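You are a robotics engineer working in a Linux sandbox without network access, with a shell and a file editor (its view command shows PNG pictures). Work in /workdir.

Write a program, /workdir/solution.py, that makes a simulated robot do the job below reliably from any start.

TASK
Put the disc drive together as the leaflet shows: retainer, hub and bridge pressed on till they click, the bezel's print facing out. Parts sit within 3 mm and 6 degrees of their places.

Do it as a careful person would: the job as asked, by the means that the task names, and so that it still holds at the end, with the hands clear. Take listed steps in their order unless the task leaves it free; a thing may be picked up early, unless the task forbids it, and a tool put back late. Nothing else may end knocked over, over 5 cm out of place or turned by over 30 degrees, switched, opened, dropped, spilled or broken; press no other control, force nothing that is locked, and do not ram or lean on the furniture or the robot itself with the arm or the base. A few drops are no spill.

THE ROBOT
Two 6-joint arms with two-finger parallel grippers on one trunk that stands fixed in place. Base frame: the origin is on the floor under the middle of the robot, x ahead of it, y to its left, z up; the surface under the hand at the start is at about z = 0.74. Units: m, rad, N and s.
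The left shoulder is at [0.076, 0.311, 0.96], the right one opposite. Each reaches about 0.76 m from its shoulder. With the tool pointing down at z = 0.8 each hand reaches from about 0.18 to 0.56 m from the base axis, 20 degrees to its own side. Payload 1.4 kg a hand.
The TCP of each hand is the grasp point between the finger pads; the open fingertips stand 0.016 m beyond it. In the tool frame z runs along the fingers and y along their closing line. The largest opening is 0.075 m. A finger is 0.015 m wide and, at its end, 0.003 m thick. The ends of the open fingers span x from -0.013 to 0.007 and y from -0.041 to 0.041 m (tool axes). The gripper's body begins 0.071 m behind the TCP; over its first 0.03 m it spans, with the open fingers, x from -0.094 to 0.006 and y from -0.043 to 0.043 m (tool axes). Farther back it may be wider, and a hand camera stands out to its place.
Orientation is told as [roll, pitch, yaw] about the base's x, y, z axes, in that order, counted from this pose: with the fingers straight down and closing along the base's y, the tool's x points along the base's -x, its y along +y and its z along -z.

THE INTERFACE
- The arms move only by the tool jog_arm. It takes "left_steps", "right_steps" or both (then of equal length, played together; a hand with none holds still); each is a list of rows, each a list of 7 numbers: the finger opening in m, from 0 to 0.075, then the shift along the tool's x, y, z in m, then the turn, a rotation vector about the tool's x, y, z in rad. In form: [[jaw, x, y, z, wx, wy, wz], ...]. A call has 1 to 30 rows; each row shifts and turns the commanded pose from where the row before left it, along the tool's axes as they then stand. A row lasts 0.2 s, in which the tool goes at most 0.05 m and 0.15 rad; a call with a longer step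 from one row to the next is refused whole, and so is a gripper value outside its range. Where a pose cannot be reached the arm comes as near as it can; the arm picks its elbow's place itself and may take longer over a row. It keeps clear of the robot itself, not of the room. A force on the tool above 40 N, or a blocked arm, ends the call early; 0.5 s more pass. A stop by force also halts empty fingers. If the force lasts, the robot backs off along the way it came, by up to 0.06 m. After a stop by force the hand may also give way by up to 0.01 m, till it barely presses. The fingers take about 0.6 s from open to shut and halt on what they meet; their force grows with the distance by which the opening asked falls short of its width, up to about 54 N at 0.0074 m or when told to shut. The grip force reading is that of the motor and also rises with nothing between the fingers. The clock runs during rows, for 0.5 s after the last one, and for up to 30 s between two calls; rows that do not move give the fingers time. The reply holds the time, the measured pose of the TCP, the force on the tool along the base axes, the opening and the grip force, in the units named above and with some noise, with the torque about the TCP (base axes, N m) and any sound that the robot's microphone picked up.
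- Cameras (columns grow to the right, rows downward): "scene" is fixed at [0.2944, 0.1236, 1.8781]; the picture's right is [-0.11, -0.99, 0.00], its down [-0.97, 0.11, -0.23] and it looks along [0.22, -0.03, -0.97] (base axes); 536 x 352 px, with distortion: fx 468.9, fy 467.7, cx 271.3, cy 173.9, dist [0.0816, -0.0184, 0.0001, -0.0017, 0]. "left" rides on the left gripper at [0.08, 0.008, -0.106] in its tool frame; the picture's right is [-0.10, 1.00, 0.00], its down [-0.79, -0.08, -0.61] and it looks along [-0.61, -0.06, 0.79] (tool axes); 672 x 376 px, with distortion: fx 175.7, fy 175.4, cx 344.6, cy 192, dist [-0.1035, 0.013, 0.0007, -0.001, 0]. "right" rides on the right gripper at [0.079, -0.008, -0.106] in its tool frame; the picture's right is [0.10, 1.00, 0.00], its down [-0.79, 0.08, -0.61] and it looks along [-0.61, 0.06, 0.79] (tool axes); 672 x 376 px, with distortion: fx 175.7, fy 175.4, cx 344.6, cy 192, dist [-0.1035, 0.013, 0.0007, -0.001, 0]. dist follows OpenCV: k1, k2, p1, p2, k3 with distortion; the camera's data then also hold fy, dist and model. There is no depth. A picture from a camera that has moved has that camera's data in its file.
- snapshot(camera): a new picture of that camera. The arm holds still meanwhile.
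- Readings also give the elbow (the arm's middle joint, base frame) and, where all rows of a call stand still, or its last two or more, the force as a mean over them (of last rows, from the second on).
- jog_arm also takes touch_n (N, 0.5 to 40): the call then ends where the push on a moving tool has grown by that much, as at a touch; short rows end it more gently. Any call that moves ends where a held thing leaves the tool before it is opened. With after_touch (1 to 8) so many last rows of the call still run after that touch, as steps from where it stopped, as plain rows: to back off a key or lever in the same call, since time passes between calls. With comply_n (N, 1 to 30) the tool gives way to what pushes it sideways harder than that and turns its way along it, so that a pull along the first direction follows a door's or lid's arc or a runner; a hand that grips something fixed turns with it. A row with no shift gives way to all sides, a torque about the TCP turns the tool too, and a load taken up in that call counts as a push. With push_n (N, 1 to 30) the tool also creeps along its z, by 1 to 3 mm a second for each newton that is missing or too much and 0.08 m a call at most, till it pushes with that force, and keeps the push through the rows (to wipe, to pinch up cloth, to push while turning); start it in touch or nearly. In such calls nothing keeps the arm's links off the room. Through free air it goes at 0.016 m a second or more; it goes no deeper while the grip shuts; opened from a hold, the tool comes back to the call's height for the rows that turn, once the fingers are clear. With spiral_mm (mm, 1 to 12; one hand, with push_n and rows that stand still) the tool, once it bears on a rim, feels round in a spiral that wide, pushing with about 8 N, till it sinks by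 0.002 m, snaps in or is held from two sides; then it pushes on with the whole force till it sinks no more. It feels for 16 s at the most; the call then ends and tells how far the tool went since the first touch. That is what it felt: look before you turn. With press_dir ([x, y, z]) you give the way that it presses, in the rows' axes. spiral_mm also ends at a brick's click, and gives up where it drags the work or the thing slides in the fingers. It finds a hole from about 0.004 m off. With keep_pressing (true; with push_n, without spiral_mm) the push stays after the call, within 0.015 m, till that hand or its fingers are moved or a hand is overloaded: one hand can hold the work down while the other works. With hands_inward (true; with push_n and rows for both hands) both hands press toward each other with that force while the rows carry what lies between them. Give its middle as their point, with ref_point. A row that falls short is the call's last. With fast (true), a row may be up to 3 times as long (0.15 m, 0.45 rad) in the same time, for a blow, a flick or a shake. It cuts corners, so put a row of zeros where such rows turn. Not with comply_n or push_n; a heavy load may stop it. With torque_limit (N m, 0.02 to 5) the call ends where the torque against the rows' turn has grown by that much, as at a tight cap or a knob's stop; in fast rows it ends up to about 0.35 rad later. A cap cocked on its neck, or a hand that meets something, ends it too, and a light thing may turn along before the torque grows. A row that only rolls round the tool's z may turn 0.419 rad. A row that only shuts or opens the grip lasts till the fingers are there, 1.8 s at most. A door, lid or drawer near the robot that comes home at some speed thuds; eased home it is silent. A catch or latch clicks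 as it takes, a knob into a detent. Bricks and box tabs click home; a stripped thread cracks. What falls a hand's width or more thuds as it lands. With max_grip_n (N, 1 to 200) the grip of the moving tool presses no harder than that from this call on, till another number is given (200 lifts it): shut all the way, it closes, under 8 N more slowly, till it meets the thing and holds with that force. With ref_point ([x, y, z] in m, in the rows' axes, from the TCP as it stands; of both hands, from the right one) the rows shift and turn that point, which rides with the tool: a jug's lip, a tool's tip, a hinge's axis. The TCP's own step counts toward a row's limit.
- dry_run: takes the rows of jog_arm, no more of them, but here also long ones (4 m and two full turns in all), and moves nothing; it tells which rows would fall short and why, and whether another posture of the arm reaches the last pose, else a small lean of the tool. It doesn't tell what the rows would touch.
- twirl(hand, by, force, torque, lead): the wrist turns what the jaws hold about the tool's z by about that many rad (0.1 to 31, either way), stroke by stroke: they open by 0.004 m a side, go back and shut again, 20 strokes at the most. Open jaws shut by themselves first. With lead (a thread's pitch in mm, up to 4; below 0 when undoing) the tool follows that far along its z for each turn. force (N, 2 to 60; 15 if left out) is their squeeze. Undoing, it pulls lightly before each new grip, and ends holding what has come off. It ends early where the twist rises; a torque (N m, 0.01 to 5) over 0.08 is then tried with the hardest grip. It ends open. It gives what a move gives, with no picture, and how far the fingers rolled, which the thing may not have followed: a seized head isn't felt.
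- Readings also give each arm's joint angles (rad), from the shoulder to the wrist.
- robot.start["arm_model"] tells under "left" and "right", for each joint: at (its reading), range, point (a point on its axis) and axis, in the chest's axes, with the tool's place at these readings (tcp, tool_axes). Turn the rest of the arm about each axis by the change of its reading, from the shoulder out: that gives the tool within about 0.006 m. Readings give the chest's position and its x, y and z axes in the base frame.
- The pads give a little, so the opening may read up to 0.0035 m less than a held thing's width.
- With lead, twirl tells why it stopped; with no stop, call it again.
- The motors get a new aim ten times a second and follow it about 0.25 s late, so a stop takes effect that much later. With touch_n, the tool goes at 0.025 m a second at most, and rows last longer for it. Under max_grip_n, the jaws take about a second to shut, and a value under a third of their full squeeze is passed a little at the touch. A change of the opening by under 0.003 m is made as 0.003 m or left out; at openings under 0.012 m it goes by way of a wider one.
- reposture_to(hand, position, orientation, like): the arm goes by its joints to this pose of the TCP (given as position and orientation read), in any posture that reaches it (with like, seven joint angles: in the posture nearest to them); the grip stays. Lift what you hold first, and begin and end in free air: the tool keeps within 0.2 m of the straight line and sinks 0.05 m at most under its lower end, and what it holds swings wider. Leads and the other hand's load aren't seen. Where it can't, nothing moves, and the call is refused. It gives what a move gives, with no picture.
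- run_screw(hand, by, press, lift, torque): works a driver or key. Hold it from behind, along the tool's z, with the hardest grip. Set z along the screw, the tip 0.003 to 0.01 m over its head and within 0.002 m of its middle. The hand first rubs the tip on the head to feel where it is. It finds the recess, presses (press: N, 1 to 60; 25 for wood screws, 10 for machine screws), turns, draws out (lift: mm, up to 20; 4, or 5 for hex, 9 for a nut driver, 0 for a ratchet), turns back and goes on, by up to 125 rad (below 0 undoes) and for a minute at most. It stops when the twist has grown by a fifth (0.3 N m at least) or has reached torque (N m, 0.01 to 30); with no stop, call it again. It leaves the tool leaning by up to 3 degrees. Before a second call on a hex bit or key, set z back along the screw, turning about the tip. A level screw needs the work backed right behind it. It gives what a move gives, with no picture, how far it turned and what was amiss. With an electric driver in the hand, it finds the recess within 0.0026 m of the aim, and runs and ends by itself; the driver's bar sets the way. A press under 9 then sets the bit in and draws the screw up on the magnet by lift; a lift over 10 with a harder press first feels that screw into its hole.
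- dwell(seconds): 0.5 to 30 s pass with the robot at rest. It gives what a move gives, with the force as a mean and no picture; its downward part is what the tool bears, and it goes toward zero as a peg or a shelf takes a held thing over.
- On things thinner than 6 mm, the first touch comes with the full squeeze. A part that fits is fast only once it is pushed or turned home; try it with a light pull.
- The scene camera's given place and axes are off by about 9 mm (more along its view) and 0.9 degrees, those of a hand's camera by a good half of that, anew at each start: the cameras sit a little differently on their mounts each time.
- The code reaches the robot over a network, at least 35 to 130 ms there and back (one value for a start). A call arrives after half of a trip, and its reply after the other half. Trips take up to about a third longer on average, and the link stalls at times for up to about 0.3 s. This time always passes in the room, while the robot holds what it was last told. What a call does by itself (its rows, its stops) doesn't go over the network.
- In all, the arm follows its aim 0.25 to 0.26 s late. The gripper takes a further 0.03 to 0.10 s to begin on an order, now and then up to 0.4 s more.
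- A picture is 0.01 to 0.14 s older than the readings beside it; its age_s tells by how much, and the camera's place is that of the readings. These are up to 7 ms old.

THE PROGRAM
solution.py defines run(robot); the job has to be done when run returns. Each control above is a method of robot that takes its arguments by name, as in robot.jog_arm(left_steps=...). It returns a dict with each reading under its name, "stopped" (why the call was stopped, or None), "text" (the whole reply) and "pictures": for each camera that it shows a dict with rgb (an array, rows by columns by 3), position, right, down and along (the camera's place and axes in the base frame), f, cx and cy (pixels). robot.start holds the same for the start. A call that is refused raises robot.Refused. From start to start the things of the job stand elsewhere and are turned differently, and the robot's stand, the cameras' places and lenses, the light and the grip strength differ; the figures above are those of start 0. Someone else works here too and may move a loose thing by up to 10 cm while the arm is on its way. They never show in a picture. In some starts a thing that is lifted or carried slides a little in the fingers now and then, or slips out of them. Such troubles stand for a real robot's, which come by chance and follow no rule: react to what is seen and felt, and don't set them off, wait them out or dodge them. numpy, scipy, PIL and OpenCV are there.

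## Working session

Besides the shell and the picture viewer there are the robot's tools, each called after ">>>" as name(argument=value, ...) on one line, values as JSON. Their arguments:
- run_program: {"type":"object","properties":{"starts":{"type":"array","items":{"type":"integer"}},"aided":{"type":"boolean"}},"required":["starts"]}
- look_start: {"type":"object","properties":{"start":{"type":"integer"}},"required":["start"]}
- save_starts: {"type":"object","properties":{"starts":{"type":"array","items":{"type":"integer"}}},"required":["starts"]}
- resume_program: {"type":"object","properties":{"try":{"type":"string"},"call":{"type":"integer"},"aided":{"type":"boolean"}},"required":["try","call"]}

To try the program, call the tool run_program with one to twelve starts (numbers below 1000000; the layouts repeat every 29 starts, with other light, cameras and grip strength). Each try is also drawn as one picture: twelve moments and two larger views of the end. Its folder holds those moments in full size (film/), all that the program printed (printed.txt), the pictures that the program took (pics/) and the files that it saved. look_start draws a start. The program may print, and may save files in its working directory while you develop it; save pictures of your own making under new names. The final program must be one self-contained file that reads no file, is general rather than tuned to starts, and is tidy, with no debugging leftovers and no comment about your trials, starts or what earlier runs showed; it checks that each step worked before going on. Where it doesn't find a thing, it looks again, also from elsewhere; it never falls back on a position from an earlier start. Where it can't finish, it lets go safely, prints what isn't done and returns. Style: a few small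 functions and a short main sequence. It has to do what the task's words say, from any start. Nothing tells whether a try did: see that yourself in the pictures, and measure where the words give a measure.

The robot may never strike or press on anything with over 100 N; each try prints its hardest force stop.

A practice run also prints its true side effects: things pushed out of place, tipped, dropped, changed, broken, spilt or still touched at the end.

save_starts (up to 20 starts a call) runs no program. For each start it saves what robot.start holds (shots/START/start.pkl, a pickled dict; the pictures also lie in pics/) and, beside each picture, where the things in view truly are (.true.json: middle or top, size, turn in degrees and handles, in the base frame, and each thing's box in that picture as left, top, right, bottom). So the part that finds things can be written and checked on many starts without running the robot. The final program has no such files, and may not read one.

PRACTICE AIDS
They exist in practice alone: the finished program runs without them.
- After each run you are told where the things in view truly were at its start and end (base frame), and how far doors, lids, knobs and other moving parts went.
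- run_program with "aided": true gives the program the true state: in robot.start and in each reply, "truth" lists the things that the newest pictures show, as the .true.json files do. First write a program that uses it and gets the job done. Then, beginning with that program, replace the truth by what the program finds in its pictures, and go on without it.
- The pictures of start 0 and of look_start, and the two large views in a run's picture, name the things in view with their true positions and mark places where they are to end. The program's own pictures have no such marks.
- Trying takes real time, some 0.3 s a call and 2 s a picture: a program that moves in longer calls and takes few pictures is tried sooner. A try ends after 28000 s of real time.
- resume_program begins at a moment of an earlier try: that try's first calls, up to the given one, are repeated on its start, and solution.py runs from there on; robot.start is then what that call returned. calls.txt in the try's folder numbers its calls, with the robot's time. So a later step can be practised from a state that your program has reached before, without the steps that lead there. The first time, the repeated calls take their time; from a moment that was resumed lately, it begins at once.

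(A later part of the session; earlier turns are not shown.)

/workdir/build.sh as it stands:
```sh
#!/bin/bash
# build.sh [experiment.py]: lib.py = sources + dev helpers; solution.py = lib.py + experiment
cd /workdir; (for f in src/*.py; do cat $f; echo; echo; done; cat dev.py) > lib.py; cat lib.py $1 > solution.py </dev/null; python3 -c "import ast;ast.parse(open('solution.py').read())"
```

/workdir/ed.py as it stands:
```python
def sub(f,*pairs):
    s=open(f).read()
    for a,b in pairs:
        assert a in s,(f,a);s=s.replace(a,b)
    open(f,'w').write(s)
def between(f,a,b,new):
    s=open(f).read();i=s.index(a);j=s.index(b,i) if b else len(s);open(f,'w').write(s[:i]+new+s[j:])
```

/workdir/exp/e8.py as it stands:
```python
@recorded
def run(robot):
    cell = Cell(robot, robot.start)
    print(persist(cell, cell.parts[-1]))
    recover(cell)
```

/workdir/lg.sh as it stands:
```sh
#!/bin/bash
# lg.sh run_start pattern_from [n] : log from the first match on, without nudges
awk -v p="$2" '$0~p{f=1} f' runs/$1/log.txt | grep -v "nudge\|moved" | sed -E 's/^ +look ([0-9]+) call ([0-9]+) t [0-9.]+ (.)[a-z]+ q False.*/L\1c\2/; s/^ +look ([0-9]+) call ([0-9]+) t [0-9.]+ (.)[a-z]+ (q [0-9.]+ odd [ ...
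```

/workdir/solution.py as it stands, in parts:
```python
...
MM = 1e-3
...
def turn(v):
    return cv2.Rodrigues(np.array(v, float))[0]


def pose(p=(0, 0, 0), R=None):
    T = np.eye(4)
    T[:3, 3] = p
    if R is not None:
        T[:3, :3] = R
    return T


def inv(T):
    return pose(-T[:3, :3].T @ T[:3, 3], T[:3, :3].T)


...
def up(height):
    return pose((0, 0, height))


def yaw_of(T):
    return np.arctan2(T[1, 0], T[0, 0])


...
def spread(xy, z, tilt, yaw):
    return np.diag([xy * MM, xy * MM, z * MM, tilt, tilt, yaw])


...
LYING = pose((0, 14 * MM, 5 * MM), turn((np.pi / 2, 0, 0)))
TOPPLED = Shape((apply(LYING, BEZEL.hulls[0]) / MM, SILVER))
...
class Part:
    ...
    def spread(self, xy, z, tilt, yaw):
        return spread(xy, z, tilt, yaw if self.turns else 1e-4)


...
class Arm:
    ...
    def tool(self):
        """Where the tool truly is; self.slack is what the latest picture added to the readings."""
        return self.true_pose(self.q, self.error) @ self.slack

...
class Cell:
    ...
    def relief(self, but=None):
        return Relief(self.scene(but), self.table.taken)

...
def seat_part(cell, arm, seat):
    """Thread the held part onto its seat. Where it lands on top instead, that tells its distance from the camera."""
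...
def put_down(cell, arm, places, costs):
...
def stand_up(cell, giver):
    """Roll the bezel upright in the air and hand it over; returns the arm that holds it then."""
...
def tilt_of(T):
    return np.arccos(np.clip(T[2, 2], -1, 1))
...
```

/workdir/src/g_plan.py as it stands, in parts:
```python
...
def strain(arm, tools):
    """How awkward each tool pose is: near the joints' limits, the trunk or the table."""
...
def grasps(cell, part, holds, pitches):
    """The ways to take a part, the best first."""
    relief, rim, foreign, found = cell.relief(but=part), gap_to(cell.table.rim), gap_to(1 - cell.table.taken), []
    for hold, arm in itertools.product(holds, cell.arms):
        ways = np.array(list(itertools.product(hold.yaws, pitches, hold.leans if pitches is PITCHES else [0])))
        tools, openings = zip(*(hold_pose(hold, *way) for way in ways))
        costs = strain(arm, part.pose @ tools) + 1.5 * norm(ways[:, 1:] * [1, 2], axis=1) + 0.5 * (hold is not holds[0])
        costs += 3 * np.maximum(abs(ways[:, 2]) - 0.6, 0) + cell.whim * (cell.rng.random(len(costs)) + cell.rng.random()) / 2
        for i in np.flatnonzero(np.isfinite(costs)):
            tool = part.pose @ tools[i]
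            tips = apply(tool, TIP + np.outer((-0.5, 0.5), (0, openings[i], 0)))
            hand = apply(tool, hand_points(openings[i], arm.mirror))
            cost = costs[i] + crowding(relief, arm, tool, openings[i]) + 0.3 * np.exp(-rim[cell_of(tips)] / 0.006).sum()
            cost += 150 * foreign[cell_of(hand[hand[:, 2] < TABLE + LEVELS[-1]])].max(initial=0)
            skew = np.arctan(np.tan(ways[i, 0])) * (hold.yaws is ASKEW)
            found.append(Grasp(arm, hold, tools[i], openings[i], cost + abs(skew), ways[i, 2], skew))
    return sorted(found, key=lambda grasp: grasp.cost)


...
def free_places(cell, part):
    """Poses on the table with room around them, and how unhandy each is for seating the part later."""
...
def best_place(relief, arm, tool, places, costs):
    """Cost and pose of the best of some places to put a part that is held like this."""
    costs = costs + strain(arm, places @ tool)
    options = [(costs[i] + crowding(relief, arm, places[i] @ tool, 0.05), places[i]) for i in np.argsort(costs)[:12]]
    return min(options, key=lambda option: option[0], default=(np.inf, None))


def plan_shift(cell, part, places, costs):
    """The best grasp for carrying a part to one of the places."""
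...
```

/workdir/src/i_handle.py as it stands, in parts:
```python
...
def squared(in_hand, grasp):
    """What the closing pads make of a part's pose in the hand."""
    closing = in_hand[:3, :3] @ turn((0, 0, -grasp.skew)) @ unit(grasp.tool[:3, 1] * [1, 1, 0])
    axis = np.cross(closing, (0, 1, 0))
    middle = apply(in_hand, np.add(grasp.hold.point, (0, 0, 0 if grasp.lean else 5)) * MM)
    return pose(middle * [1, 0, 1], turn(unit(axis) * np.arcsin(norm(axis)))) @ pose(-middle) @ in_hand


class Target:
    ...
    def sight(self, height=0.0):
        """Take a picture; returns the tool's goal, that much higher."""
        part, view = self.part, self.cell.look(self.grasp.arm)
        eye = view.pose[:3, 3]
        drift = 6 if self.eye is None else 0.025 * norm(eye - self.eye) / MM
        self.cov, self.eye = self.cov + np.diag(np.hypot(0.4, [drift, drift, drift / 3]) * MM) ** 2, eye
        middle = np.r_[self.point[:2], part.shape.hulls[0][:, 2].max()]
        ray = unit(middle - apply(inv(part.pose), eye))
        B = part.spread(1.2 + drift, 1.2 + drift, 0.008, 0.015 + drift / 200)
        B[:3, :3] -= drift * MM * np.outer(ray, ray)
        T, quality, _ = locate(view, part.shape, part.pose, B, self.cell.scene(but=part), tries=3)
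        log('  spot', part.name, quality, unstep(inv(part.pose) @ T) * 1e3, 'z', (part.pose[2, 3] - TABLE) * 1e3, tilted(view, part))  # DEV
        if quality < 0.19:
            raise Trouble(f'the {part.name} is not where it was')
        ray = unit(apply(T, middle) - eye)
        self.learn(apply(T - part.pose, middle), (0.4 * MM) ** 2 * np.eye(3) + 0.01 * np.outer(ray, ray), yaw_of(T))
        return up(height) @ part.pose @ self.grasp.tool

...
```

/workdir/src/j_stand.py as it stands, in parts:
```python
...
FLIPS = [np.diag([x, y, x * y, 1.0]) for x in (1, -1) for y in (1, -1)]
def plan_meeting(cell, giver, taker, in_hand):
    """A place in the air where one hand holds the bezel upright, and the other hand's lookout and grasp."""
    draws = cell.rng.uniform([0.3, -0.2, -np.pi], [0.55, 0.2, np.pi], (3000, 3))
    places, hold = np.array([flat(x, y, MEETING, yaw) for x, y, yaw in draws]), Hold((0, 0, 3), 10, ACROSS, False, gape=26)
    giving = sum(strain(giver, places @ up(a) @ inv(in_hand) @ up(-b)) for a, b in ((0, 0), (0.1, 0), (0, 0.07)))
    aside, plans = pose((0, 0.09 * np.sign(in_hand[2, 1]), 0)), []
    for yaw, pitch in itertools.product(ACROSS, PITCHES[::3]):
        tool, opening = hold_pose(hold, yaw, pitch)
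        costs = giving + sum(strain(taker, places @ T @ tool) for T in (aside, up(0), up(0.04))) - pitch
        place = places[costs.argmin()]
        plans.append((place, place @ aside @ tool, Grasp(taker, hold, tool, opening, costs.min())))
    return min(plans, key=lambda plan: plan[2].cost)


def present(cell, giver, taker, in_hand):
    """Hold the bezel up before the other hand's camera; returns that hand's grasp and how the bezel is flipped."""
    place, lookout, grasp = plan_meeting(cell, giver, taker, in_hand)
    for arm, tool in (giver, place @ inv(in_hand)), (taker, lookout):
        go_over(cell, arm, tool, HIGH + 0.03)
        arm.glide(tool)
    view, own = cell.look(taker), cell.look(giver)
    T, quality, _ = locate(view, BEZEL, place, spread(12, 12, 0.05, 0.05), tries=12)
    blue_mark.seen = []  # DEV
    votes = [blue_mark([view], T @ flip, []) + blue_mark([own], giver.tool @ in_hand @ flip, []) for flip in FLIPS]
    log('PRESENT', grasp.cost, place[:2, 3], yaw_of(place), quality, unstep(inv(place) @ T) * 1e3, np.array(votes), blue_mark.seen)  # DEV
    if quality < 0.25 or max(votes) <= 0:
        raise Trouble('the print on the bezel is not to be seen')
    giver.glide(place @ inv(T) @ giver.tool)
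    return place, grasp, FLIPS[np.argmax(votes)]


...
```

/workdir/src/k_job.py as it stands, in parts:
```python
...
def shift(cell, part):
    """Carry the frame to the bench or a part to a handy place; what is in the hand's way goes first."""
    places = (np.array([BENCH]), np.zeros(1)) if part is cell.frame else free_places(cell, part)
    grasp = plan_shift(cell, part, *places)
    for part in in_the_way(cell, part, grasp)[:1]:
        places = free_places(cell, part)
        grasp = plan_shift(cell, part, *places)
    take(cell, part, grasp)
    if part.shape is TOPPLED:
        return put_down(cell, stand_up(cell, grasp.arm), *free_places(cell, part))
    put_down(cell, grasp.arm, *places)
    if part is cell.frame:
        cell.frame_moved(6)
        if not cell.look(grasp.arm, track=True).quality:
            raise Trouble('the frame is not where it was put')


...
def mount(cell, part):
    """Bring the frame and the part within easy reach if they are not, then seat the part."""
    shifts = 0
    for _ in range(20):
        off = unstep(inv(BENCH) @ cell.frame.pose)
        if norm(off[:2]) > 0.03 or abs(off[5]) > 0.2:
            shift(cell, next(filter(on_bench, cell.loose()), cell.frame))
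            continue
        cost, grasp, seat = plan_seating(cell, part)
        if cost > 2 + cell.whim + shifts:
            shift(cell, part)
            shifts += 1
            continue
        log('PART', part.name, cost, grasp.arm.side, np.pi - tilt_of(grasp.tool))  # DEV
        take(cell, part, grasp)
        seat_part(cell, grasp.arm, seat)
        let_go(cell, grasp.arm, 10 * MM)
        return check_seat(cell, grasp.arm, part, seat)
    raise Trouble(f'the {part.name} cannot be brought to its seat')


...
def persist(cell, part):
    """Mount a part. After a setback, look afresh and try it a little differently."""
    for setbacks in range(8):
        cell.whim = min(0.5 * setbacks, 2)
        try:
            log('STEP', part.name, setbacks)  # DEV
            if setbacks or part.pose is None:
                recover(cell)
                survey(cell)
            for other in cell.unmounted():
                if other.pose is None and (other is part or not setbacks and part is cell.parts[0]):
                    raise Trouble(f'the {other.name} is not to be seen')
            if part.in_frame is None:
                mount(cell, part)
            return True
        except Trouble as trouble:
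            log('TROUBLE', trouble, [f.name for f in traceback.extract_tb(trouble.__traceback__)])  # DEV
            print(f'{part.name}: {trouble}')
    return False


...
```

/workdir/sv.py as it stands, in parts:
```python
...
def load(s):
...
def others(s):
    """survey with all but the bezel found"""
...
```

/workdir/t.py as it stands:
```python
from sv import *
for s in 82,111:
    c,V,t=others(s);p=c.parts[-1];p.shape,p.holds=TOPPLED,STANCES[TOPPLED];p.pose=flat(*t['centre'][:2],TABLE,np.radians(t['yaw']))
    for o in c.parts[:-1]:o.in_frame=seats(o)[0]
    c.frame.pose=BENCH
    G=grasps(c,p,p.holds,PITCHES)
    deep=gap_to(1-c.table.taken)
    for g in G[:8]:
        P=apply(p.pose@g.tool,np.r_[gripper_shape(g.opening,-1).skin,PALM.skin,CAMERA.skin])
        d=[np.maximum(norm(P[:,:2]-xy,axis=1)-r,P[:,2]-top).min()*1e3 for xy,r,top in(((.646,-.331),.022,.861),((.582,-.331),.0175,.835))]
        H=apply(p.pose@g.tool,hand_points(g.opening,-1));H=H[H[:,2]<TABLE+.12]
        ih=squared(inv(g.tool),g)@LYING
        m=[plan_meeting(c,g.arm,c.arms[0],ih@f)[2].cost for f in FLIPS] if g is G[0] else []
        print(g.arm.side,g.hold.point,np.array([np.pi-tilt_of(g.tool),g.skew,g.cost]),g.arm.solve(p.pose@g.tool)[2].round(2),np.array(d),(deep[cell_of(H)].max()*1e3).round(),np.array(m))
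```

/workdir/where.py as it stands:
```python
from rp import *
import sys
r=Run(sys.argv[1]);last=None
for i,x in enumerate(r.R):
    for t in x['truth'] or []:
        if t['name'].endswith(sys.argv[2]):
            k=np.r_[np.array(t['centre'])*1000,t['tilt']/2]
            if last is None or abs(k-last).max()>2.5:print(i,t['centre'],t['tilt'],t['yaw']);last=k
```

```bash
cd /workdir && ./lg.sh 030_start24 'PRESENT' 22 120 | tail -n +2 | grep line_up; echo; ./lg.sh 030_start140 'PRESENT' 30 110 | tail -n +2 | sed '/TROUBLE/q' | tail -12; echo; ./lg.sh 030_start169 'SHIFT bezel' 30 110 | tail -n +2| sed '/TROUBLE/q'; grep -A12 PRESENT runs/030_start82/log.txt | grep moved | head -1;  grep -B12 PRESENT runs/030_start82/log.txt | grep -v moved| cut -c1-200
```

```text
 line_up 0 height 1.423 off [-1.4 -0.4 0.2 -2.2 5.7 2.8]
 line_up 0 height 3.551 off [ -1.3 -1.3 -7.8 -10.3 -1.4 0. ]
 line_up 1 height 3.7 off [-3.4 -0.9 0.6 -4.2 13.6 8.6]
 line_up 2 height 4.726 off [-3.3 -0.9 0.6 -4.5 13.4 8.8]
 line_up 3 height -2.641 off [-5.5 -0.0 -5.6 -3.3 14.9 8.8]
 line_up 4 height -3.312 off [-7.3 0.1 -4.8 -3.5 22.4 6.2]
 line_up 5 height 3.396 off [-6.3 -0.0 1.2 -2.1 25.4 4.4]
 line_up 6 height 3.398 off [-5.3 -0.3 1.0 -3.4 21.8 4.8 ]
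 line_up 7 height -2.272 off [-7.5 0.3 -5.2 -3.4 23.1 3.7]
 line_up 8 height 3.599 off [-6.0 -0.2 1.1 -3.6 24.6 1.9 ]

L58c239 spot bezel 0.191 [-1.4 1.8 -1.0 12.1 1. -0.8] z 114.027 tilt 9
 line_up 6 height 3.9 off [-4.1 -0.4 0.7 15.2 10.8 -0.8]
L59c242 spot bezel 0.202 [-1.7 0.8 -4.1 -0.9 8.8 -8.1 ] z 114.506 tilt 9
 line_up 7 height -1.423 off [ -6.8 -0.1 -5.9 -10.1 19.3 -8.1]
L60c245 spot bezel 0.197 [-1.9 1.1 -0.5 22.0 0.2 5.1] z 114.052 tilt 9
 line_up 8 height 3.718 off [-4.7 -0.6 0.9 -4.2 19.4 6.7]
L61c248 spot bezel 0.205 [-0.9 0.9 -0.7 23.8 0.3 4.3] z 114.802 tilt 9
 line_up 9 height 3.546 off [-4.0 -0.9 0.8 -4.8 16.4 8.1]
L62c251 spot bezel 0.1 [-0.4 1.2 -0.7 12.0 1.3 3.5] z 114.882 tilt 9
 line_up 10 height 3.639 off [-3.6 -1.2 0.7 -7.4 15.3 4.7]
L63c254 spot bezel 0.187 [-0.1 0.7 -1.0 13.6 1.3 -0.0] z 114.811 tilt 9
TROUBLE the bezel is not where it was ['persist', 'mount', 'shift', 'stand_up', 'take', 'reach_for', 'line_up'

L31c140 spot bezel 0.479 [ 3. -2.5 4.2 -0.3 -0.4 -1.7] z 0.0 tilt 85
L32c143 spot bezel 0.338 [-1.3 4.2 2.9 16.2 -3.2 -8.6 ] z 0.733 tilt 85
 line_up 0 height 20.673 off [ 11.6 4.1 26.4 26.0 -34.7 -8.3]
L33c146 spot bezel 0.337 [-0.1 3.2 2.8 -9.3 3.5 -8.6] z 3.393 tilt 85
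 line_up 1 height 88.833 off [ 35.7 7.1 80.4 41.9 -115.4 -16.4]
L34c149 spot bezel 0.269 [-0.6 3.7 -2.2 -4.3 17.9 28.8] z 4.044 tilt 85
 line_up 2 height 50.636 off [ 43.9 6.0 77.1 11.1 -154.8 26.9 ]
L35c152 spot bezel 0.247 [ -1.9 -0.6 -3.2 27.6 10.5 -16.0] z 0.916 tilt 85
 line_up 3 height -12.887 off [ -2.2 3.0 -20.6 -28.2 3.7 11.0]
L36c155 spot bezel 0.281 [-1.0 1.0 -1.1 31.7 7.3 5.5] z 0.477 tilt 85
 line_up 4 height -11.559 off [ -5.7 -0.9 -20.6 -5.7 20.3 3.5]
L37c158 spot bezel 0.251 [-1.3 -0.7 2.2 1.2 -2.4 -5.5] z -0.371 tilt 85
 line_up 5 height 10.348 off [ 1.5 -0.3 1.1 -0.9 -8.0 -2.7]
L38c161 spot bezel 0.3 [-0.2 1.6 3.1 9.1 -7.3 3.6] z 0.965 tilt 85
 line_up 6 height -38.033 off [-14. 0.7 -27.7 7.9 50.9 3.1]
L39c164 spot bezel 0.488 [ -0.1 -0.4 1.6 13.1 -19.1 16.9] z 4.047 tilt 85
 line_up 7 height -41.131 off [-16.2 0.8 -34.2 -0.3 63.0 19.6]
L40c167 spot bezel 0.461 [ -0.2 -0.3 0.0 22.9 -14.6 -8.3] z 5.707 tilt 85
 line_up 8 height -34.831 off [-17.1 -0.1 -35.0 -1.5 67.6 11.3]
L41c170 spot bezel 0.311 [ 0.1 -1.0 -1.7 14.0 -5.2 -11.9 ] z 6.149 tilt 85
 line_up 9 height 1.301 off [ 7.6 1.6 14.0 9.4 -25.2 -3.7]
L42c173 spot bezel 0.373 [-1.5 1.4 1.2 -7.4 1.9 -9.8] z 5.056 tilt 85
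 line_up 10 height 29.465 off [ 12.5 3.2 26.8 23.5 -42.5 -13.9]
L43c176 spot bezel 0.395 [ 0.9 3.3 2.1 10.9 0.3 1.8] z 5.384 tilt 85
 line_up 11 height 23.224 off [ 2.0 0.3 11.9 1.7 -3.7 -1.0]
L44c179 spot bezel 0.365 [-1.6 1.9 2.5 -4.4 2.0 -8.6] z 5.899 tilt 85
 line_up 12 height -6.457 off [-5.8 -0.3 -9.1 3.3 23.6 -7.1]
L45c182 spot bezel 0.3 [-1.2 3.6 0.4 -0.0 -5.8 14.7] z 7.095 tilt 85
 line_up 13 height -6.718 off [ 4.1 3.5 3.7 -26.3 -18.4 15.6]
   moved 1 [  14.17   49.18  -20.95 -159.8    37.54   88.43] left [  2.17 -15.82  -1.95  -0.8   -4.46  -2.57] [-0.59  1.96  9.3 ]
    look 51 call 202 t 218.7 right q False odd 0 slack [-0. -0.  0. -0.  0. -0.]
  spot bezel 0.316 [-1.86 -0.18  0.04 -9.26 20.21 -8.34] z -0.131 tilt 90
  around [ 0.59 -0.12  0.63]
  gripped 26.8 28 at [ 39.24  -0.   -22.19] [0.54 0.21 1.2 ]
    look 52 call 219 t 243.6 left q False odd 0 slack [ 0.  0.  0. -0.  0.  0.]
    look 53 call 220 t 243.6 right q False odd 0 slack [-0.  0.  0. -0. -0. -0.]
PRESENT 0.765 [0.34 0.2 ] 2.787 0.605 [-3.08  2.83 -4.4  58.06 14.42 21.  ] [ 1.87  0.   -0.4  -2.25] [(np.float64(3.9), 0.38), (np.float64(2.2), -0.06), (np.float64(10.3), 0.05)]
```

```bash
cd /workdir && cat show.py; sed -n '/def record(/,/^def /p' dev.py
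```

```text
"""show.py run part looks... : the fit (green/red) in some looks"""
from rp import *
import sys
ims=[]
for arg in sys.argv[1:]:
    run,k,looks=arg.split(':');r=Run(run);k=int(k);p=r.parts[k]
    for i in map(int,looks.split(',')):
        v=r.view(i);T=v.r['parts'][k][0]
        if v.r['parts'][k][2] is not None:T=v.tool@v.r['parts'][k][2]
        if os.environ.get('NOFIT'):draw(v,p.shape,T,r.scene(i,k))
        else:
            F,q,_=locate(v,p.shape,T,p.spread(3,2,.02,.03),r.scene(i,k),tries=3);print(i,round(q,2),unstep(inv(T)@F)*1e3)
        z=float(os.environ.get('Z',2));ims.append(overlay(v,z,(500,500)))
grid(ims,min(len(ims),3))
def record(cell, arm, view):
    CALLS[0] += 1
    for t in view.truth or []:
        if t['name'] == 'drive frame': TRUTH['frame'] = t
    view.n = len(REC)
    REC.append(dict(side=arm.side, q=arm.q, pose=view.pose, width=arm.width, mount=arm.mount, truth=view.truth, tf=TRUTH.get('frame'), quality=view.quality, error=arm.error,
                    parts=[(p.pose, p.in_frame, p.in_hand if arm.held is p else None) for p in [cell.frame] + cell.parts]))
    log('    look', view.n, 'call', CALLS[0], 't', TRUTH.get('clock'), arm.side, 'q', view.quality, 'odd', round(getattr(view, 'odd', 0)), 'slack', (unstep(arm.slack) * 1e3).round(1))
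def truth_of(truth, part, near):
```

```bash
cd /workdir && NOFIT=1 Z=2 python3 show.py 030_start169:13:31,33,36 030_start140:13:50,52,60; python3 - <<'E'
import pickle,numpy as np
np.set_printoptions(precision=2,suppress=True)
for s,ids in ((82,(52,53,58)),(111,(47,48,53)),(140,(48,49,53))):
    R=pickle.load(open(f'runs/030_start{s}/rec.pkl','rb'))
    R=R if isinstance(R,list) else [x for x in R if isinstance(x,list)][0]
    for i in ids:print(s,i,R[i]['side'],R[i]['q'])
from sv import *
c,V,t=others(82);print(c.arms[1].limits.T)
E
```

```text
82 52 left [ 0.08  0.45  1.69  1.06  1.54 -0.3 ]
82 53 right [ 0.86  1.05  1.83 -1.25  0.38 -1.53]
82 58 left [ 0.33  0.41  1.75  1.05  1.54 -0.06]
111 47 left [ 0.08  0.45  1.69  1.06  1.54 -0.29]
111 48 right [ 0.86  1.05  1.82 -1.24  0.38 -1.54]
111 53 left [ 0.34  0.39  1.78  1.03  1.53 -0.04]
140 48 left [ 0.08  0.45  1.69  1.06  1.54 -0.3 ]
140 49 right [ 0.85  1.05  1.83 -1.28  0.38 -1.51]
140 53 left [ 0.32  0.36  1.78  1.04  1.53 -0.05]
[[-2.53 -1.49  0.45 -1.49  0.08 -2.01]
 [ 2.97  2.01  3.    1.49  3.06  2.01]]
```

View /workdir/v/b.png

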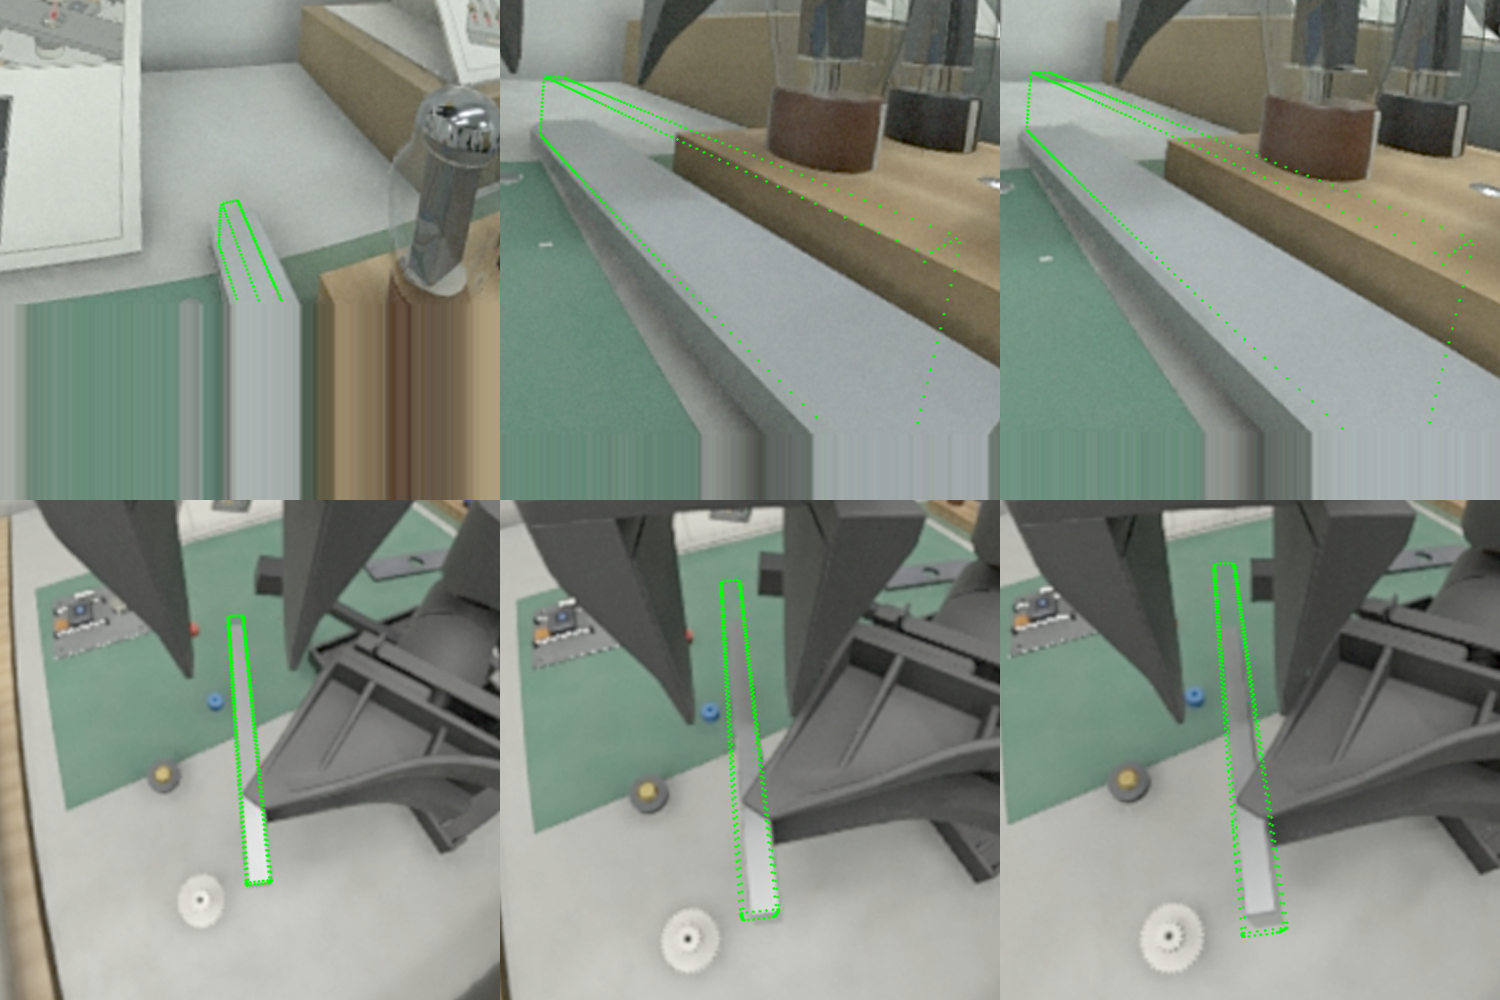

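```bash
cd /workdir && ./lg.sh 030_start53 'PART bezel' 60 150 | sed -n '/gripped/,/TROUBLE/p' | tail -22; python3 where.py 030_start53 bezel | tail -12 | cut -c1-120
```

```text
L125c522 q 0.514 odd 1 hold 0.325 [ -0.6 -0.0 -0.2 -31.7 2.7 3.5] hole [0. 0.] err [-0.9 0.7 2.6] true-seat [ 2.7 0. 21. ] tilt 3
 line_up 2 height 6.3 off [ 0.9 -1.6 -0.2 -6.1 -4.4 3.7]
L126c525 q 0.528 odd 1 hold 0.344 [ -0.4 0.0 -0.1 -26.0 -14.8 4.5 ] hole [0. 0.] err [-1.7 1. 3.8] true-seat [ 5.7 1.1 20. ] tilt 3
 line_up 3 height 6.617 off [-0.3 0.9 0.1 3.6 1.0 1.4]
L127c528 q 0.525 odd 1 hold 0.3 [ -0.6 -0.0 -0.2 -24.5 4.0 0.3] hole [0. 0.] err [-0.9 0.5 3.9] true-seat [ 3.7 1. 20. ] tilt 3
 line_up 4 height 6.659 off [ 0.0 -0.7 -0.1 -2.9 -1.1 6.6]
L128c531 q 0.523 odd 3 hold 0.3 [ -0.6 -0.0 -0.1 -29.2 2.7 2.1] hole [0. 0.] err [-0.8 0.4 3.9] true-seat [ 3.7 1. 20. ] tilt 3
 line_up 5 height 6.673 off [ 0.2 -0.6 -0.1 -2.5 -0.9 0.0]
 sink 13.673 short 1.972 [ 2. 37. -2. -2. 2. 0.]
L129c534 q 0.492 odd 3 hold 0.3 [ -0.5 -0.1 -0.1 -24.4 -13.1 1.4] hole [0. 0.] err [-1.4 0.2 4. ] true-seat [-0.3 -0. 8. ] tilt 3
 SUNK 0 5.021 [-1.8 0.2 11.9 1.1 10.9 0.7]
L130c535 q 0.496 odd 1 hold 0.289 [ 0.3 -0. 0.0 -21.6 -33.6 3.9] hole [0. 0.] err [0.3 0.6 3.4] true-seat [-0.3 -0. 8. ] tilt 3
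L131c538 q 0.4 odd 4 hold 0.245 [ -0.7 -0.0 -0.1 -16.0 -8.7 -3.1] hole [0. 0.] err [-1.1 0.3 4.3] true-seat [-0.3 -0. 2. ] tilt 3
L132c541 q 0.481 odd 2 hold 0.2 [ -0.4 0.3 -0.0 -8.6 -20.4 1.9] hole [0. 0.] err [0.1 0.9 3. ] true-seat [ 0.7 -0. 1. ] tilt 2
 press 3 [ 0.9 -0.8 5.7] [ 0.5 0.6 -0.3 -0.0 -0. 0. ] 0
L133c548 q 0.459 odd 7 hold 0.293 [ -0.3 0.1 -0.0 -21.6 -23.9 4.9] hole [0. 0.] err [-1.8 -0.6 4.3] true-seat [1.7 1. 1. ] tilt 2
 HOME 0 3.555
L134c549 q 0.464 odd 6 hold 0.2 [ -0.5 0.0 -0.1 -15.0 -19.2 0.1] hole [0. 0.] err [-1.9 -0.8 4.3] true-seat [1.7 1. 1. ] tilt 2
TROUBLE the bezel does not go home ['persist', 'mount', 'seat_part', 'push_home']
 gripped 9.2 10 at [-4.4 0. 15.6] [-0.2 -0.3 -0.0]
L151c620 q 0.596 odd 6 hold 0.344 [ 0.0 -0.4 -0.2 -11.3 22.9 -4.2 ] hole [0. 0.] err [-0.8 -0. -1.1] true-seat [ 0.7 -0. 78. ] tilt 1
L152c623 q 0.522 odd 2 hold 0.304 [ -0.0 -0.4 -0.1 -11.5 8.8 -1.1] hole [0. 0.] err [-0. -0.1 -1.4] true-seat [ 0.7 -0. 25. ] tilt 1
122 [0.246, 0.005, 0.831] 1 -90.0
123 [0.243, 0.003, 0.78] 1 -90.0
124 [0.246, 0.0, 0.78] 2 -91.0
129 [0.242, 0.006, 0.766] 3 -91.0
131 [0.242, 0.006, 0.76] 3 -91.0
135 [0.277, 0.161, 0.828] 2 -46.0
136 [0.272, 0.163, 0.754] 0 -46.0
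151 [0.242, 0.005, 0.836] 1 -91.0
152 [0.242, 0.005, 0.783] 1 -90.0
153 [0.244, 0.002, 0.782] 2 -91.0
154 [0.242, 0.007, 0.771] 1 -91.0
156 [0.242, 0.005, 0.759] 1 -91.0
```

```bash
cd /workdir && python3 - <<'E'
import ed
ed.sub('src/k_job.py',("    if part.shape is TOPPLED:\n","    if part.shape is TOPPLED and grasp.tool[2, 2] < -np.cos(0.42):\n"),
("if cost > 2 + cell.whim + shifts:","if cost > 2 + cell.whim + shifts or part.shape is TOPPLED:"))
ed.sub('src/j_stand.py',("""    giving = sum(strain(giver, places @ up(a) @ inv(in_hand) @ up(-b)) for a, b in ((0, 0), (0.1, 0), (0, 0.07)))
""","""    leeway = itertools.product((up(0.1), pose(R=turn((0.1, 0, 0))), pose(R=turn((-0.1, 0, 0)))), (0, -0.06))
    giving = sum(strain(giver, places @ T @ inv(in_hand) @ up(back)) for T, back in leeway) / 2
"""),
("spread(12, 12, 0.05, 0.05)","np.diag([10 * MM, 3 * MM, 3 * MM, 0.05, 0.04, 0.03])"))
ed.sub('src/i_handle.py',("""        if quality < 0.19:
            raise""","""        if quality < 0.19 and drift < 6:
            self.eye = None
            return self.sight(height)
        if quality < 0.19:
            raise"""))
ed.sub('src/g_plan.py',("cost + abs(skew)","cost + 3 * abs(skew)"))
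E
./build.sh exp/e8.py && cat >> t.py <<'E'
    g=G[0];P,C=free_places(c,p);cost,place=best_place(c.relief(but=p),g.arm,inv(squared(inv(g.tool),g)),P,C);print(cost,place[:2,3],yaw_of(place))
    p.pose=place;g=plan_shift(c,p,P,C);ih=squared(inv(g.tool),g)@LYING;print(g.arm.side,np.pi-tilt_of(g.tool),g.skew,g.cost,[plan_meeting(c,g.arm,c.arms[g.arm is c.arms[0]],ih@f)[2].cost for f in FLIPS])
E
sed -i 's/G\[:8\]/G[:3]/' t.py; python3 t.py | cut -c1-170 && sed -i 's/for setbacks in range(8)/for setbacks in range(5)/' solution.py
```

```text
right (50, 0, 0) [ 0.85 -0.45 13.05] 0.79 [ 5.14 39.63] 15.0 [1.23 1.2  1.13 1.24]
right (50, 0, 0) [ 0.9  -0.45 13.4 ] 0.91 [ 5.04 38.3 ] 16.0 []
right (50, 0, 0) [ 0.8   0.   15.86] 0.83 [-14.8    9.14] 31.0 []
0.8285440594997557 [0.3  0.21] 0.7894836059035057
left 0.0 0.0 0.2636680665889736 [np.float64(1.0936332863796512), np.float64(1.1680156157128418), np.float64(1.1506768012054842), np.float64(1.1708930493111502)]
right (50, 0, 0) [ 0.85 -0.45 14.25] 0.79 [ 5.14 39.63] 17.0 [1.21 1.2  1.12 1.25]
right (50, 0, 0) [ 0.9  -0.45 14.7 ] 0.91 [ 5.04 38.3 ] 19.0 []
right (50, 0, 0) [ 0.8   0.   16.39] 0.84 [-14.8    9.14] 31.0 []
0.8134358784807422 [0.3  0.21] 0.7894836059035057
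left 0.0 0.0 0.2637338944315768 [np.float64(1.102199306691319), np.float64(1.1709805245685003), np.float64(1.145965950586123), np.float64(1.1771710000758218)]
```

```bash
cd /workdir && python3 - <<'E'
import ed
ed.sub('src/k_job.py',("""    if part.shape is TOPPLED and grasp.tool[2, 2] < -np.cos(0.42):
        return put_down(cell, stand_up(cell, grasp.arm), *free_places(cell, part))
""",""),
(" or part.shape is TOPPLED:",":"),
("""        seat_part(cell, grasp.arm, seat)
""","""        if part.shape is TOPPLED:
            put_down(cell, stand_up(cell, grasp.arm), *free_places(cell, part))
            continue
        seat_part(cell, grasp.arm, seat)
"""))
E
./build.sh exp/e8.py && sed -i 's/for setbacks in range(8)/for setbacks in range(5)/' solution.py
```

```text
(no output)
```

>>> run_program(starts=[24,53,140,169], aided=true)

```text
start 24: the program ran to its end; ended at 699 s after 644 calls; force stops 0; side effects: none; picture: runs/031_start24/film.png
truly, at the start (base frame, m): drive frame middle [0.545, 0.057, 0.768], turned -85.0 degrees; orange damper middle [0.378, 0.105, 0.745], turned -105.0 degrees; orange damper middle [0.337, 0.184, 0.745], turned -177.0 degrees; blue damper middle [0.438, 0.187, 0.747], turned -164.0 degrees; blue damper middle [0.325, 0.055, 0.745], turned -28.0 degrees; white gear middle [0.351, -0.042, 0.747], turned 57.0 degrees; yellow gear middle [0.329, -0.127, 0.747], turned 139.0 degrees; grey gear middle [0.331, -0.211, 0.747], turned -9.0 degrees; laser deck middle [0.612, 0.268, 0.752], turned -5.0 degrees; white disc clamp middle [0.631, -0.123, 0.75], turned 82.0 degrees; front bezel middle [0.657, -0.277, 0.746], turned 4.0 degrees; red gear retainer middle [0.536, 0.175, 0.747], turned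 46.0 degrees; black spindle hub middle [0.392, 0.254, 0.747], turned -44.0 degrees; clamp bridge middle [0.517, -0.146, 0.745], turned -101.0 degrees; small red valve middle [0.454, -0.331, 0.784], turned -82.0 degrees; small red valve middle [0.518, -0.331, 0.784], turned -102.0 degrees
truly, at the end (base frame, m): drive frame middle [0.337, 0.006, 0.768], turned -91.0 degrees; orange damper middle [0.378, 0.105, 0.745], turned -105.0 degrees; orange damper middle [0.337, 0.184, 0.745], turned -177.0 degrees; blue damper middle [0.438, 0.187, 0.747], turned -164.0 degrees; blue damper middle [0.436, -0.161, 0.747], turned -64.0 degrees; white gear middle [0.291, 0.26, 0.747], turned 170.0 degrees; yellow gear middle [0.329, -0.127, 0.747], turned 139.0 degrees; grey gear middle [0.331, -0.211, 0.747], turned -9.0 degrees; laser deck middle [0.612, 0.268, 0.752], turned -5.0 degrees; white disc clamp middle [0.631, -0.123, 0.75], turned 82.0 degrees; front bezel middle [0.26, 0.187, 0.745], turned 134.0 degrees; red gear retainer middle [0.536, 0.175, 0.747], turned 46.0 degrees; black spindle hub middle [0.392, 0.254, 0.747], turned -44.0 degrees; clamp bridge middle [0.517, -0.146, 0.745], turned -101.0 degrees; white caddy middle [0.36, 0.495, 0.756], turned -90.0 degrees; red lens brush middle [0.515, 0.655, 0.79], turned 90.0 degrees
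bezel: the bezel is not where it was
bezel: the hand does not settle
bezel: the fingers land on the bezel
bezel: the hand does not settle
bezel: the hand does not settle
False

start 53: the program ran to its end; ended at 429 s after 379 calls; force stops 0; side effects: none; picture: runs/031_start53/film.png
truly, at the start (base frame, m): drive frame middle [0.545, 0.057, 0.768], turned -85.0 degrees; orange damper middle [0.378, 0.105, 0.745], turned -105.0 degrees; orange damper middle [0.337, 0.184, 0.745], turned -177.0 degrees; blue damper middle [0.438, 0.187, 0.747], turned -164.0 degrees; blue damper middle [0.325, 0.054, 0.745], turned -28.0 degrees; white gear middle [0.351, -0.042, 0.747], turned 57.0 degrees; yellow gear middle [0.328, -0.127, 0.747], turned 139.0 degrees; grey gear middle [0.331, -0.211, 0.747], turned -9.0 degrees; laser deck middle [0.612, 0.267, 0.752], turned -5.0 degrees; white disc clamp middle [0.631, -0.123, 0.75], turned 82.0 degrees; front bezel middle [0.657, -0.277, 0.746], turned 4.0 degrees; red gear retainer middle [0.536, 0.174, 0.747], turned 46.0 degrees; black spindle hub middle [0.392, 0.254, 0.747], turned -44.0 degrees; clamp bridge middle [0.517, -0.146, 0.745], turned -101.0 degrees; small red valve middle [0.454, -0.331, 0.784], turned -82.0 degrees; blue can capacitor middle [0.518, -0.395, 0.79], turned -72.0 degrees
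truly, at the end (base frame, m): drive frame middle [0.339, 0.005, 0.768], turned -90.0 degrees; orange damper middle [0.378, 0.105, 0.745], turned -105.0 degrees; orange damper middle [0.337, 0.184, 0.745], turned -177.0 degrees; blue damper middle [0.438, 0.187, 0.747], turned -164.0 degrees; blue damper middle [0.433, -0.184, 0.747], turned -74.0 degrees; white gear middle [0.289, 0.259, 0.747], turned 170.0 degrees; yellow gear middle [0.328, -0.127, 0.747], turned 139.0 degrees; grey gear middle [0.331, -0.211, 0.747], turned -9.0 degrees; laser deck middle [0.612, 0.267, 0.752], turned -5.0 degrees; white disc clamp middle [0.631, -0.123, 0.75], turned 82.0 degrees; front bezel middle [0.242, 0.004, 0.758], turned -90.0 degrees; red gear retainer middle [0.536, 0.174, 0.747], turned 46.0 degrees; black spindle hub middle [0.392, 0.254, 0.747], turned -44.0 degrees; clamp bridge middle [0.517, -0.146, 0.745], turned -101.0 degrees; white caddy middle [0.36, 0.495, 0.756], turned -90.0 degrees; red lens brush middle [0.515, 0.655, 0.79], turned 90.0 degrees
True

start 140: the program ran to its end; ended at 283 s after 242 calls; force stops 0; side effects: none; picture: runs/031_start140/film.png
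truly, at the start (base frame, m): drive frame middle [0.545, 0.057, 0.768], turned -85.0 degrees; orange damper middle [0.378, 0.105, 0.745], turned -105.0 degrees; orange damper middle [0.337, 0.184, 0.745], turned -177.0 degrees; blue damper middle [0.438, 0.187, 0.747], turned -164.0 degrees; blue damper middle [0.325, 0.055, 0.745], turned -28.0 degrees; white gear middle [0.351, -0.042, 0.747], turned 57.0 degrees; yellow gear middle [0.329, -0.127, 0.747], turned 139.0 degrees; grey gear middle [0.331, -0.211, 0.747], turned -9.0 degrees; laser deck middle [0.612, 0.268, 0.752], turned -5.0 degrees; white disc clamp middle [0.631, -0.123, 0.75], turned 82.0 degrees; front bezel middle [0.657, -0.277, 0.746], turned 4.0 degrees; red gear retainer middle [0.536, 0.175, 0.747], turned 46.0 degrees; black spindle hub middle [0.392, 0.254, 0.747], turned -44.0 degrees; clamp bridge middle [0.517, -0.146, 0.745], turned -101.0 degrees; small red valve middle [0.454, -0.331, 0.784], turned -82.0 degrees; small red valve middle [0.518, -0.331, 0.784], turned -102.0 degrees
truly, at the end (base frame, m): drive frame middle [0.341, 0.005, 0.768], turned -91.0 degrees; orange damper middle [0.378, 0.105, 0.745], turned -105.0 degrees; orange damper middle [0.337, 0.184, 0.745], turned -177.0 degrees; blue damper middle [0.438, 0.187, 0.747], turned -164.0 degrees; blue damper middle [0.438, -0.147, 0.747], turned 8.0 degrees; white gear middle [0.293, 0.258, 0.747], turned 169.0 degrees; yellow gear middle [0.329, -0.127, 0.747], turned 139.0 degrees; grey gear middle [0.331, -0.211, 0.747], turned -9.0 degrees; laser deck middle [0.612, 0.268, 0.752], turned -5.0 degrees; white disc clamp middle [0.631, -0.123, 0.75], turned 82.0 degrees; front bezel middle [0.656, -0.274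, 0.746], turned 6.0 degrees; red gear retainer middle [0.536, 0.175, 0.747], turned 46.0 degrees; black spindle hub middle [0.392, 0.254, 0.747], turned -44.0 degrees; clamp bridge middle [0.517, -0.146, 0.745], turned -101.0 degrees; big brown valve middle [0.646, -0.331, 0.803], turned -78.0 degrees; blue can capacitor middle [0.582, -0.331, 0.79], turned -84.0 degrees
bezel: the frame is not where it was
bezel: stopped in row 7 (right hand): the arm was blocked (hand on something outside); the commanded pose is now the measured one
bezel: the arm would meet the robot
bezel: the arm would meet the robot
bezel: the arm would meet the robot
False

start 169: the program ran to its end; ended at 736 s after 650 calls; force stops 0; side effects: amp out1 tipped; amp out2 tipped; amp out2 was pushed out of place; amp out1 was pushed out of place; picture: runs/031_start169/film.png
truly, at the start (base frame, m): drive frame middle [0.545, 0.057, 0.768], turned -85.0 degrees; orange damper middle [0.378, 0.105, 0.745], turned -105.0 degrees; orange damper middle [0.337, 0.184, 0.745], turned -177.0 degrees; blue damper middle [0.438, 0.187, 0.747], turned -164.0 degrees; blue damper middle [0.325, 0.055, 0.745], turned -28.0 degrees; white gear middle [0.351, -0.042, 0.747], turned 57.0 degrees; yellow gear middle [0.329, -0.127, 0.747], turned 139.0 degrees; grey gear middle [0.331, -0.211, 0.747], turned -9.0 degrees; laser deck middle [0.612, 0.268, 0.752], turned -5.0 degrees; white disc clamp middle [0.631, -0.123, 0.75], turned 82.0 degrees; front bezel middle [0.657, -0.277, 0.746], turned 4.0 degrees; red gear retainer middle [0.536, 0.175, 0.747], turned 46.0 degrees; black spindle hub middle [0.392, 0.254, 0.747], turned -44.0 degrees; clamp bridge middle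 [0.517, -0.146, 0.745], turned -101.0 degrees; white caddy middle [0.36, 0.495, 0.756], turned -90.0 degrees; small red valve middle [0.454, -0.331, 0.784], turned -82.0 degrees
truly, at the end (base frame, m): drive frame middle [0.342, 0.004, 0.768], turned -91.0 degrees; orange damper middle [0.378, 0.105, 0.745], turned -105.0 degrees; orange damper middle [0.337, 0.184, 0.745], turned -177.0 degrees; blue damper middle [0.438, 0.187, 0.747], turned -164.0 degrees; blue damper middle [0.435, -0.16, 0.747], turned -40.0 degrees; white gear middle [0.294, 0.265, 0.747], turned 83.0 degrees; yellow gear middle [0.329, -0.127, 0.747], turned 139.0 degrees; grey gear middle [0.331, -0.211, 0.747], turned -9.0 degrees; laser deck middle [0.612, 0.268, 0.752], turned -5.0 degrees; white disc clamp middle [0.631, -0.123, 0.75], turned 82.0 degrees; front bezel middle [0.253, 0.193, 0.745], turned 133.0 degrees; red gear retainer middle [0.536, 0.175, 0.747], turned 46.0 degrees; black spindle hub middle [0.392, 0.254, 0.747], turned -44.0 degrees; clamp bridge middle [0.517, -0.146, 0.745], turned -101.0 degrees; white caddy middle [0.36, 0.495, 0.756], turned -90.0 degrees; red lens brush middle [0.515, 0.655, 0.79], turned 90.0 degrees
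bezel: the white gear is not where it was
bezel: the hand does not settle
bezel: the hand does not settle
bezel: the hand does not settle
bezel: the hand does not settle
False
```

```bash
cd /workdir && for s in 24 140 169; do echo "== $s"; ./lg.sh 031_start$s 'SHIFT bezel' 900 150 | grep -E "SHIFT bezel|PRESENT|gripped|TROUBLE|SLID|PUT|PART" | sed 's/\[(np.*//' | head -14; done; ./lg.sh 031_start169 'PART bezel' 34 110 | tail -22
```

```text
== 24
SHIFT bezel right (50, 0, 0) tilt 0.8 lean 0.0 -0.4 cost 11.841 5.305 elbow 0.747 [ 0.6 -0.2]
TROUBLE the bezel is not where it was ['persist', 'mount', 'shift', 'take', 'reach_for', 'line_up', '<lambda>', 'sight', 'sight']
SHIFT bezel right (50, 0, 0) tilt 0.8 lean 0.0 0.0 cost 10.0 2.8 elbow 0.843 [ 0.6 -0.2]
 gripped 26.7 28 at [ 41.8 0. -21.3] [ 2. -0.4 2.3]
 PUT 2.798 [0.2 0.1]
PART bezel 1.358 right 0.05
TROUBLE the hand does not settle ['persist', 'mount', 'take', 'reach_for', 'line_up']
PART bezel 1.711 right 0.1
TROUBLE the fingers land on the bezel ['persist', 'mount', 'take', 'reach_for', 'touch']
PART bezel 1.873 right 0.0
TROUBLE the hand does not settle ['persist', 'mount', 'take', 'reach_for', 'line_up']
PART bezel 1.884 right 0.1
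TROUBLE the hand does not settle ['persist', 'mount', 'take', 'reach_for', 'line_up']
== 140
SHIFT bezel right (50, 0, 0) tilt 0.8 lean 0.0 -0.4 cost 11.835 5.265 elbow 0.754 [ 0.6 -0.2]
TROUBLE stopped in row 7 (right hand): the arm was blocked (hand on something outside); the commanded pose is now the measured one ['persist', 'mount'
TROUBLE the arm would meet the robot ['persist', 'survey', 'go_over', 'park', 'travel', 'follow', 'play']
TROUBLE the arm would meet the robot ['persist', 'survey', 'go_over', 'park', 'rise', 'glide', 'follow', 'play']
TROUBLE the arm would meet the robot ['persist', 'survey', 'go_over', 'park', 'rise', 'glide', 'follow', 'play']
== 169
SHIFT bezel right (50, 0, 0) tilt 0.8 lean 0.0 0.0 cost 15.518 2.362 elbow 0.763 [ 0.6 -0.2]
 gripped 26.9 28 at [ 45.1 0. -21.8] [ 1.0 -0.2 0.7]
 PUT 2.016 [0.2 0.1]
PART bezel 1.263 right 0.0
TROUBLE the hand does not settle ['persist', 'mount', 'take', 'reach_for', 'line_up']
PART bezel 1.5 right 0.0
TROUBLE the hand does not settle ['persist', 'mount', 'take', 'reach_for', 'line_up']
PART bezel 1.4 right 0.0
TROUBLE the hand does not settle ['persist', 'mount', 'take', 'reach_for', 'line_up']
PART bezel 1.973 right 0.1
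TROUBLE the hand does not settle ['persist', 'mount', 'take', 'reach_for', 'line_up']
L73c288 spot bezel 0.256 [-0.2 -0.0 -1.7 0.9 0.5 -0.7] z -13.721 tilt 90
 line_up 2 height 11.147 off [ 1.3 3.9 0.1 15.0 -3.7 -7.0]
L74c291 spot bezel 0.243 [-0.4 -0.2 -1.1 0.6 1.5 3.6] z -13.963 tilt 90
 line_up 3 height 11.987 off [ 1.1 3.7 0.1 14.6 -3.3 -2.4]
L75c294 spot bezel 0.257 [-1.1 0.1 -1.2 0.8 2.3 0.9] z -14.038 tilt 90
 line_up 4 height 11.073 off [ 1.0 3.3 0.1 13.1 -3.1 -1.4]
L76c297 spot bezel 0.269 [-0.2 0.1 -1.0 0.2 2.4 3.3] z -13.913 tilt 90
 line_up 5 height 5.347 off [-0.5 0.8 -6.1 8. 1.1 4.1]
L77c300 spot bezel 0.2 [-0.7 -0.2 -0.9 0.6 2.4 -3.6 ] z -13.998 tilt 90
 line_up 6 height 11.636 off [ 1.1 2.9 0.1 10.4 -3.0 -9.3]
L78c303 spot bezel 0.288 [ 0.2 -0.2 -1.4 0.5 0.3 -0.0] z -13.966 tilt 90
 line_up 7 height 11.499 off [ 0.6 3.2 0.2 12.1 -0.7 -7.3]
L79c306 spot bezel 0.267 [-1.0 1.0 -1.2 0.3 3.1 3.6] z -14.248 tilt 90
 line_up 8 height 3.292 off [ 0.1 -0.5 -8.0 1.2 -3.1 -4.7]
L80c309 spot bezel 0.276 [-0.3 0.2 -1.1 0.3 3.0 1.9] z -14.155 tilt 90
 line_up 9 height 11.699 off [ 1.1 2.8 0.0 11.8 -4.7 4.0]
L81c312 spot bezel 0.281 [ 0.3 -0.8 -1.7 0.5 0.6 -3.9 ] z -14.262 tilt 90
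 line_up 10 height 10.145 off [ -0.8 3.6 -0.9 -1.7 -27.2 -2.8]
L82c315 spot bezel 0.258 [-0.2 1.1 -1.4 0.4 2.3 4.7] z -14.364 tilt 90
 line_up 11 height 11.811 off [ 1.2 3.3 0.1 13.2 -4.2 -1.2]
L83c318 spot bezel 0.275 [ 0.3 0.6 -0.9 0.3 1.4 -0.3] z -14.738 tilt 90
 line_up 12 height 12.201 off [ 1.7 3.0 0. 11.3 -7.0 -1.3]
```

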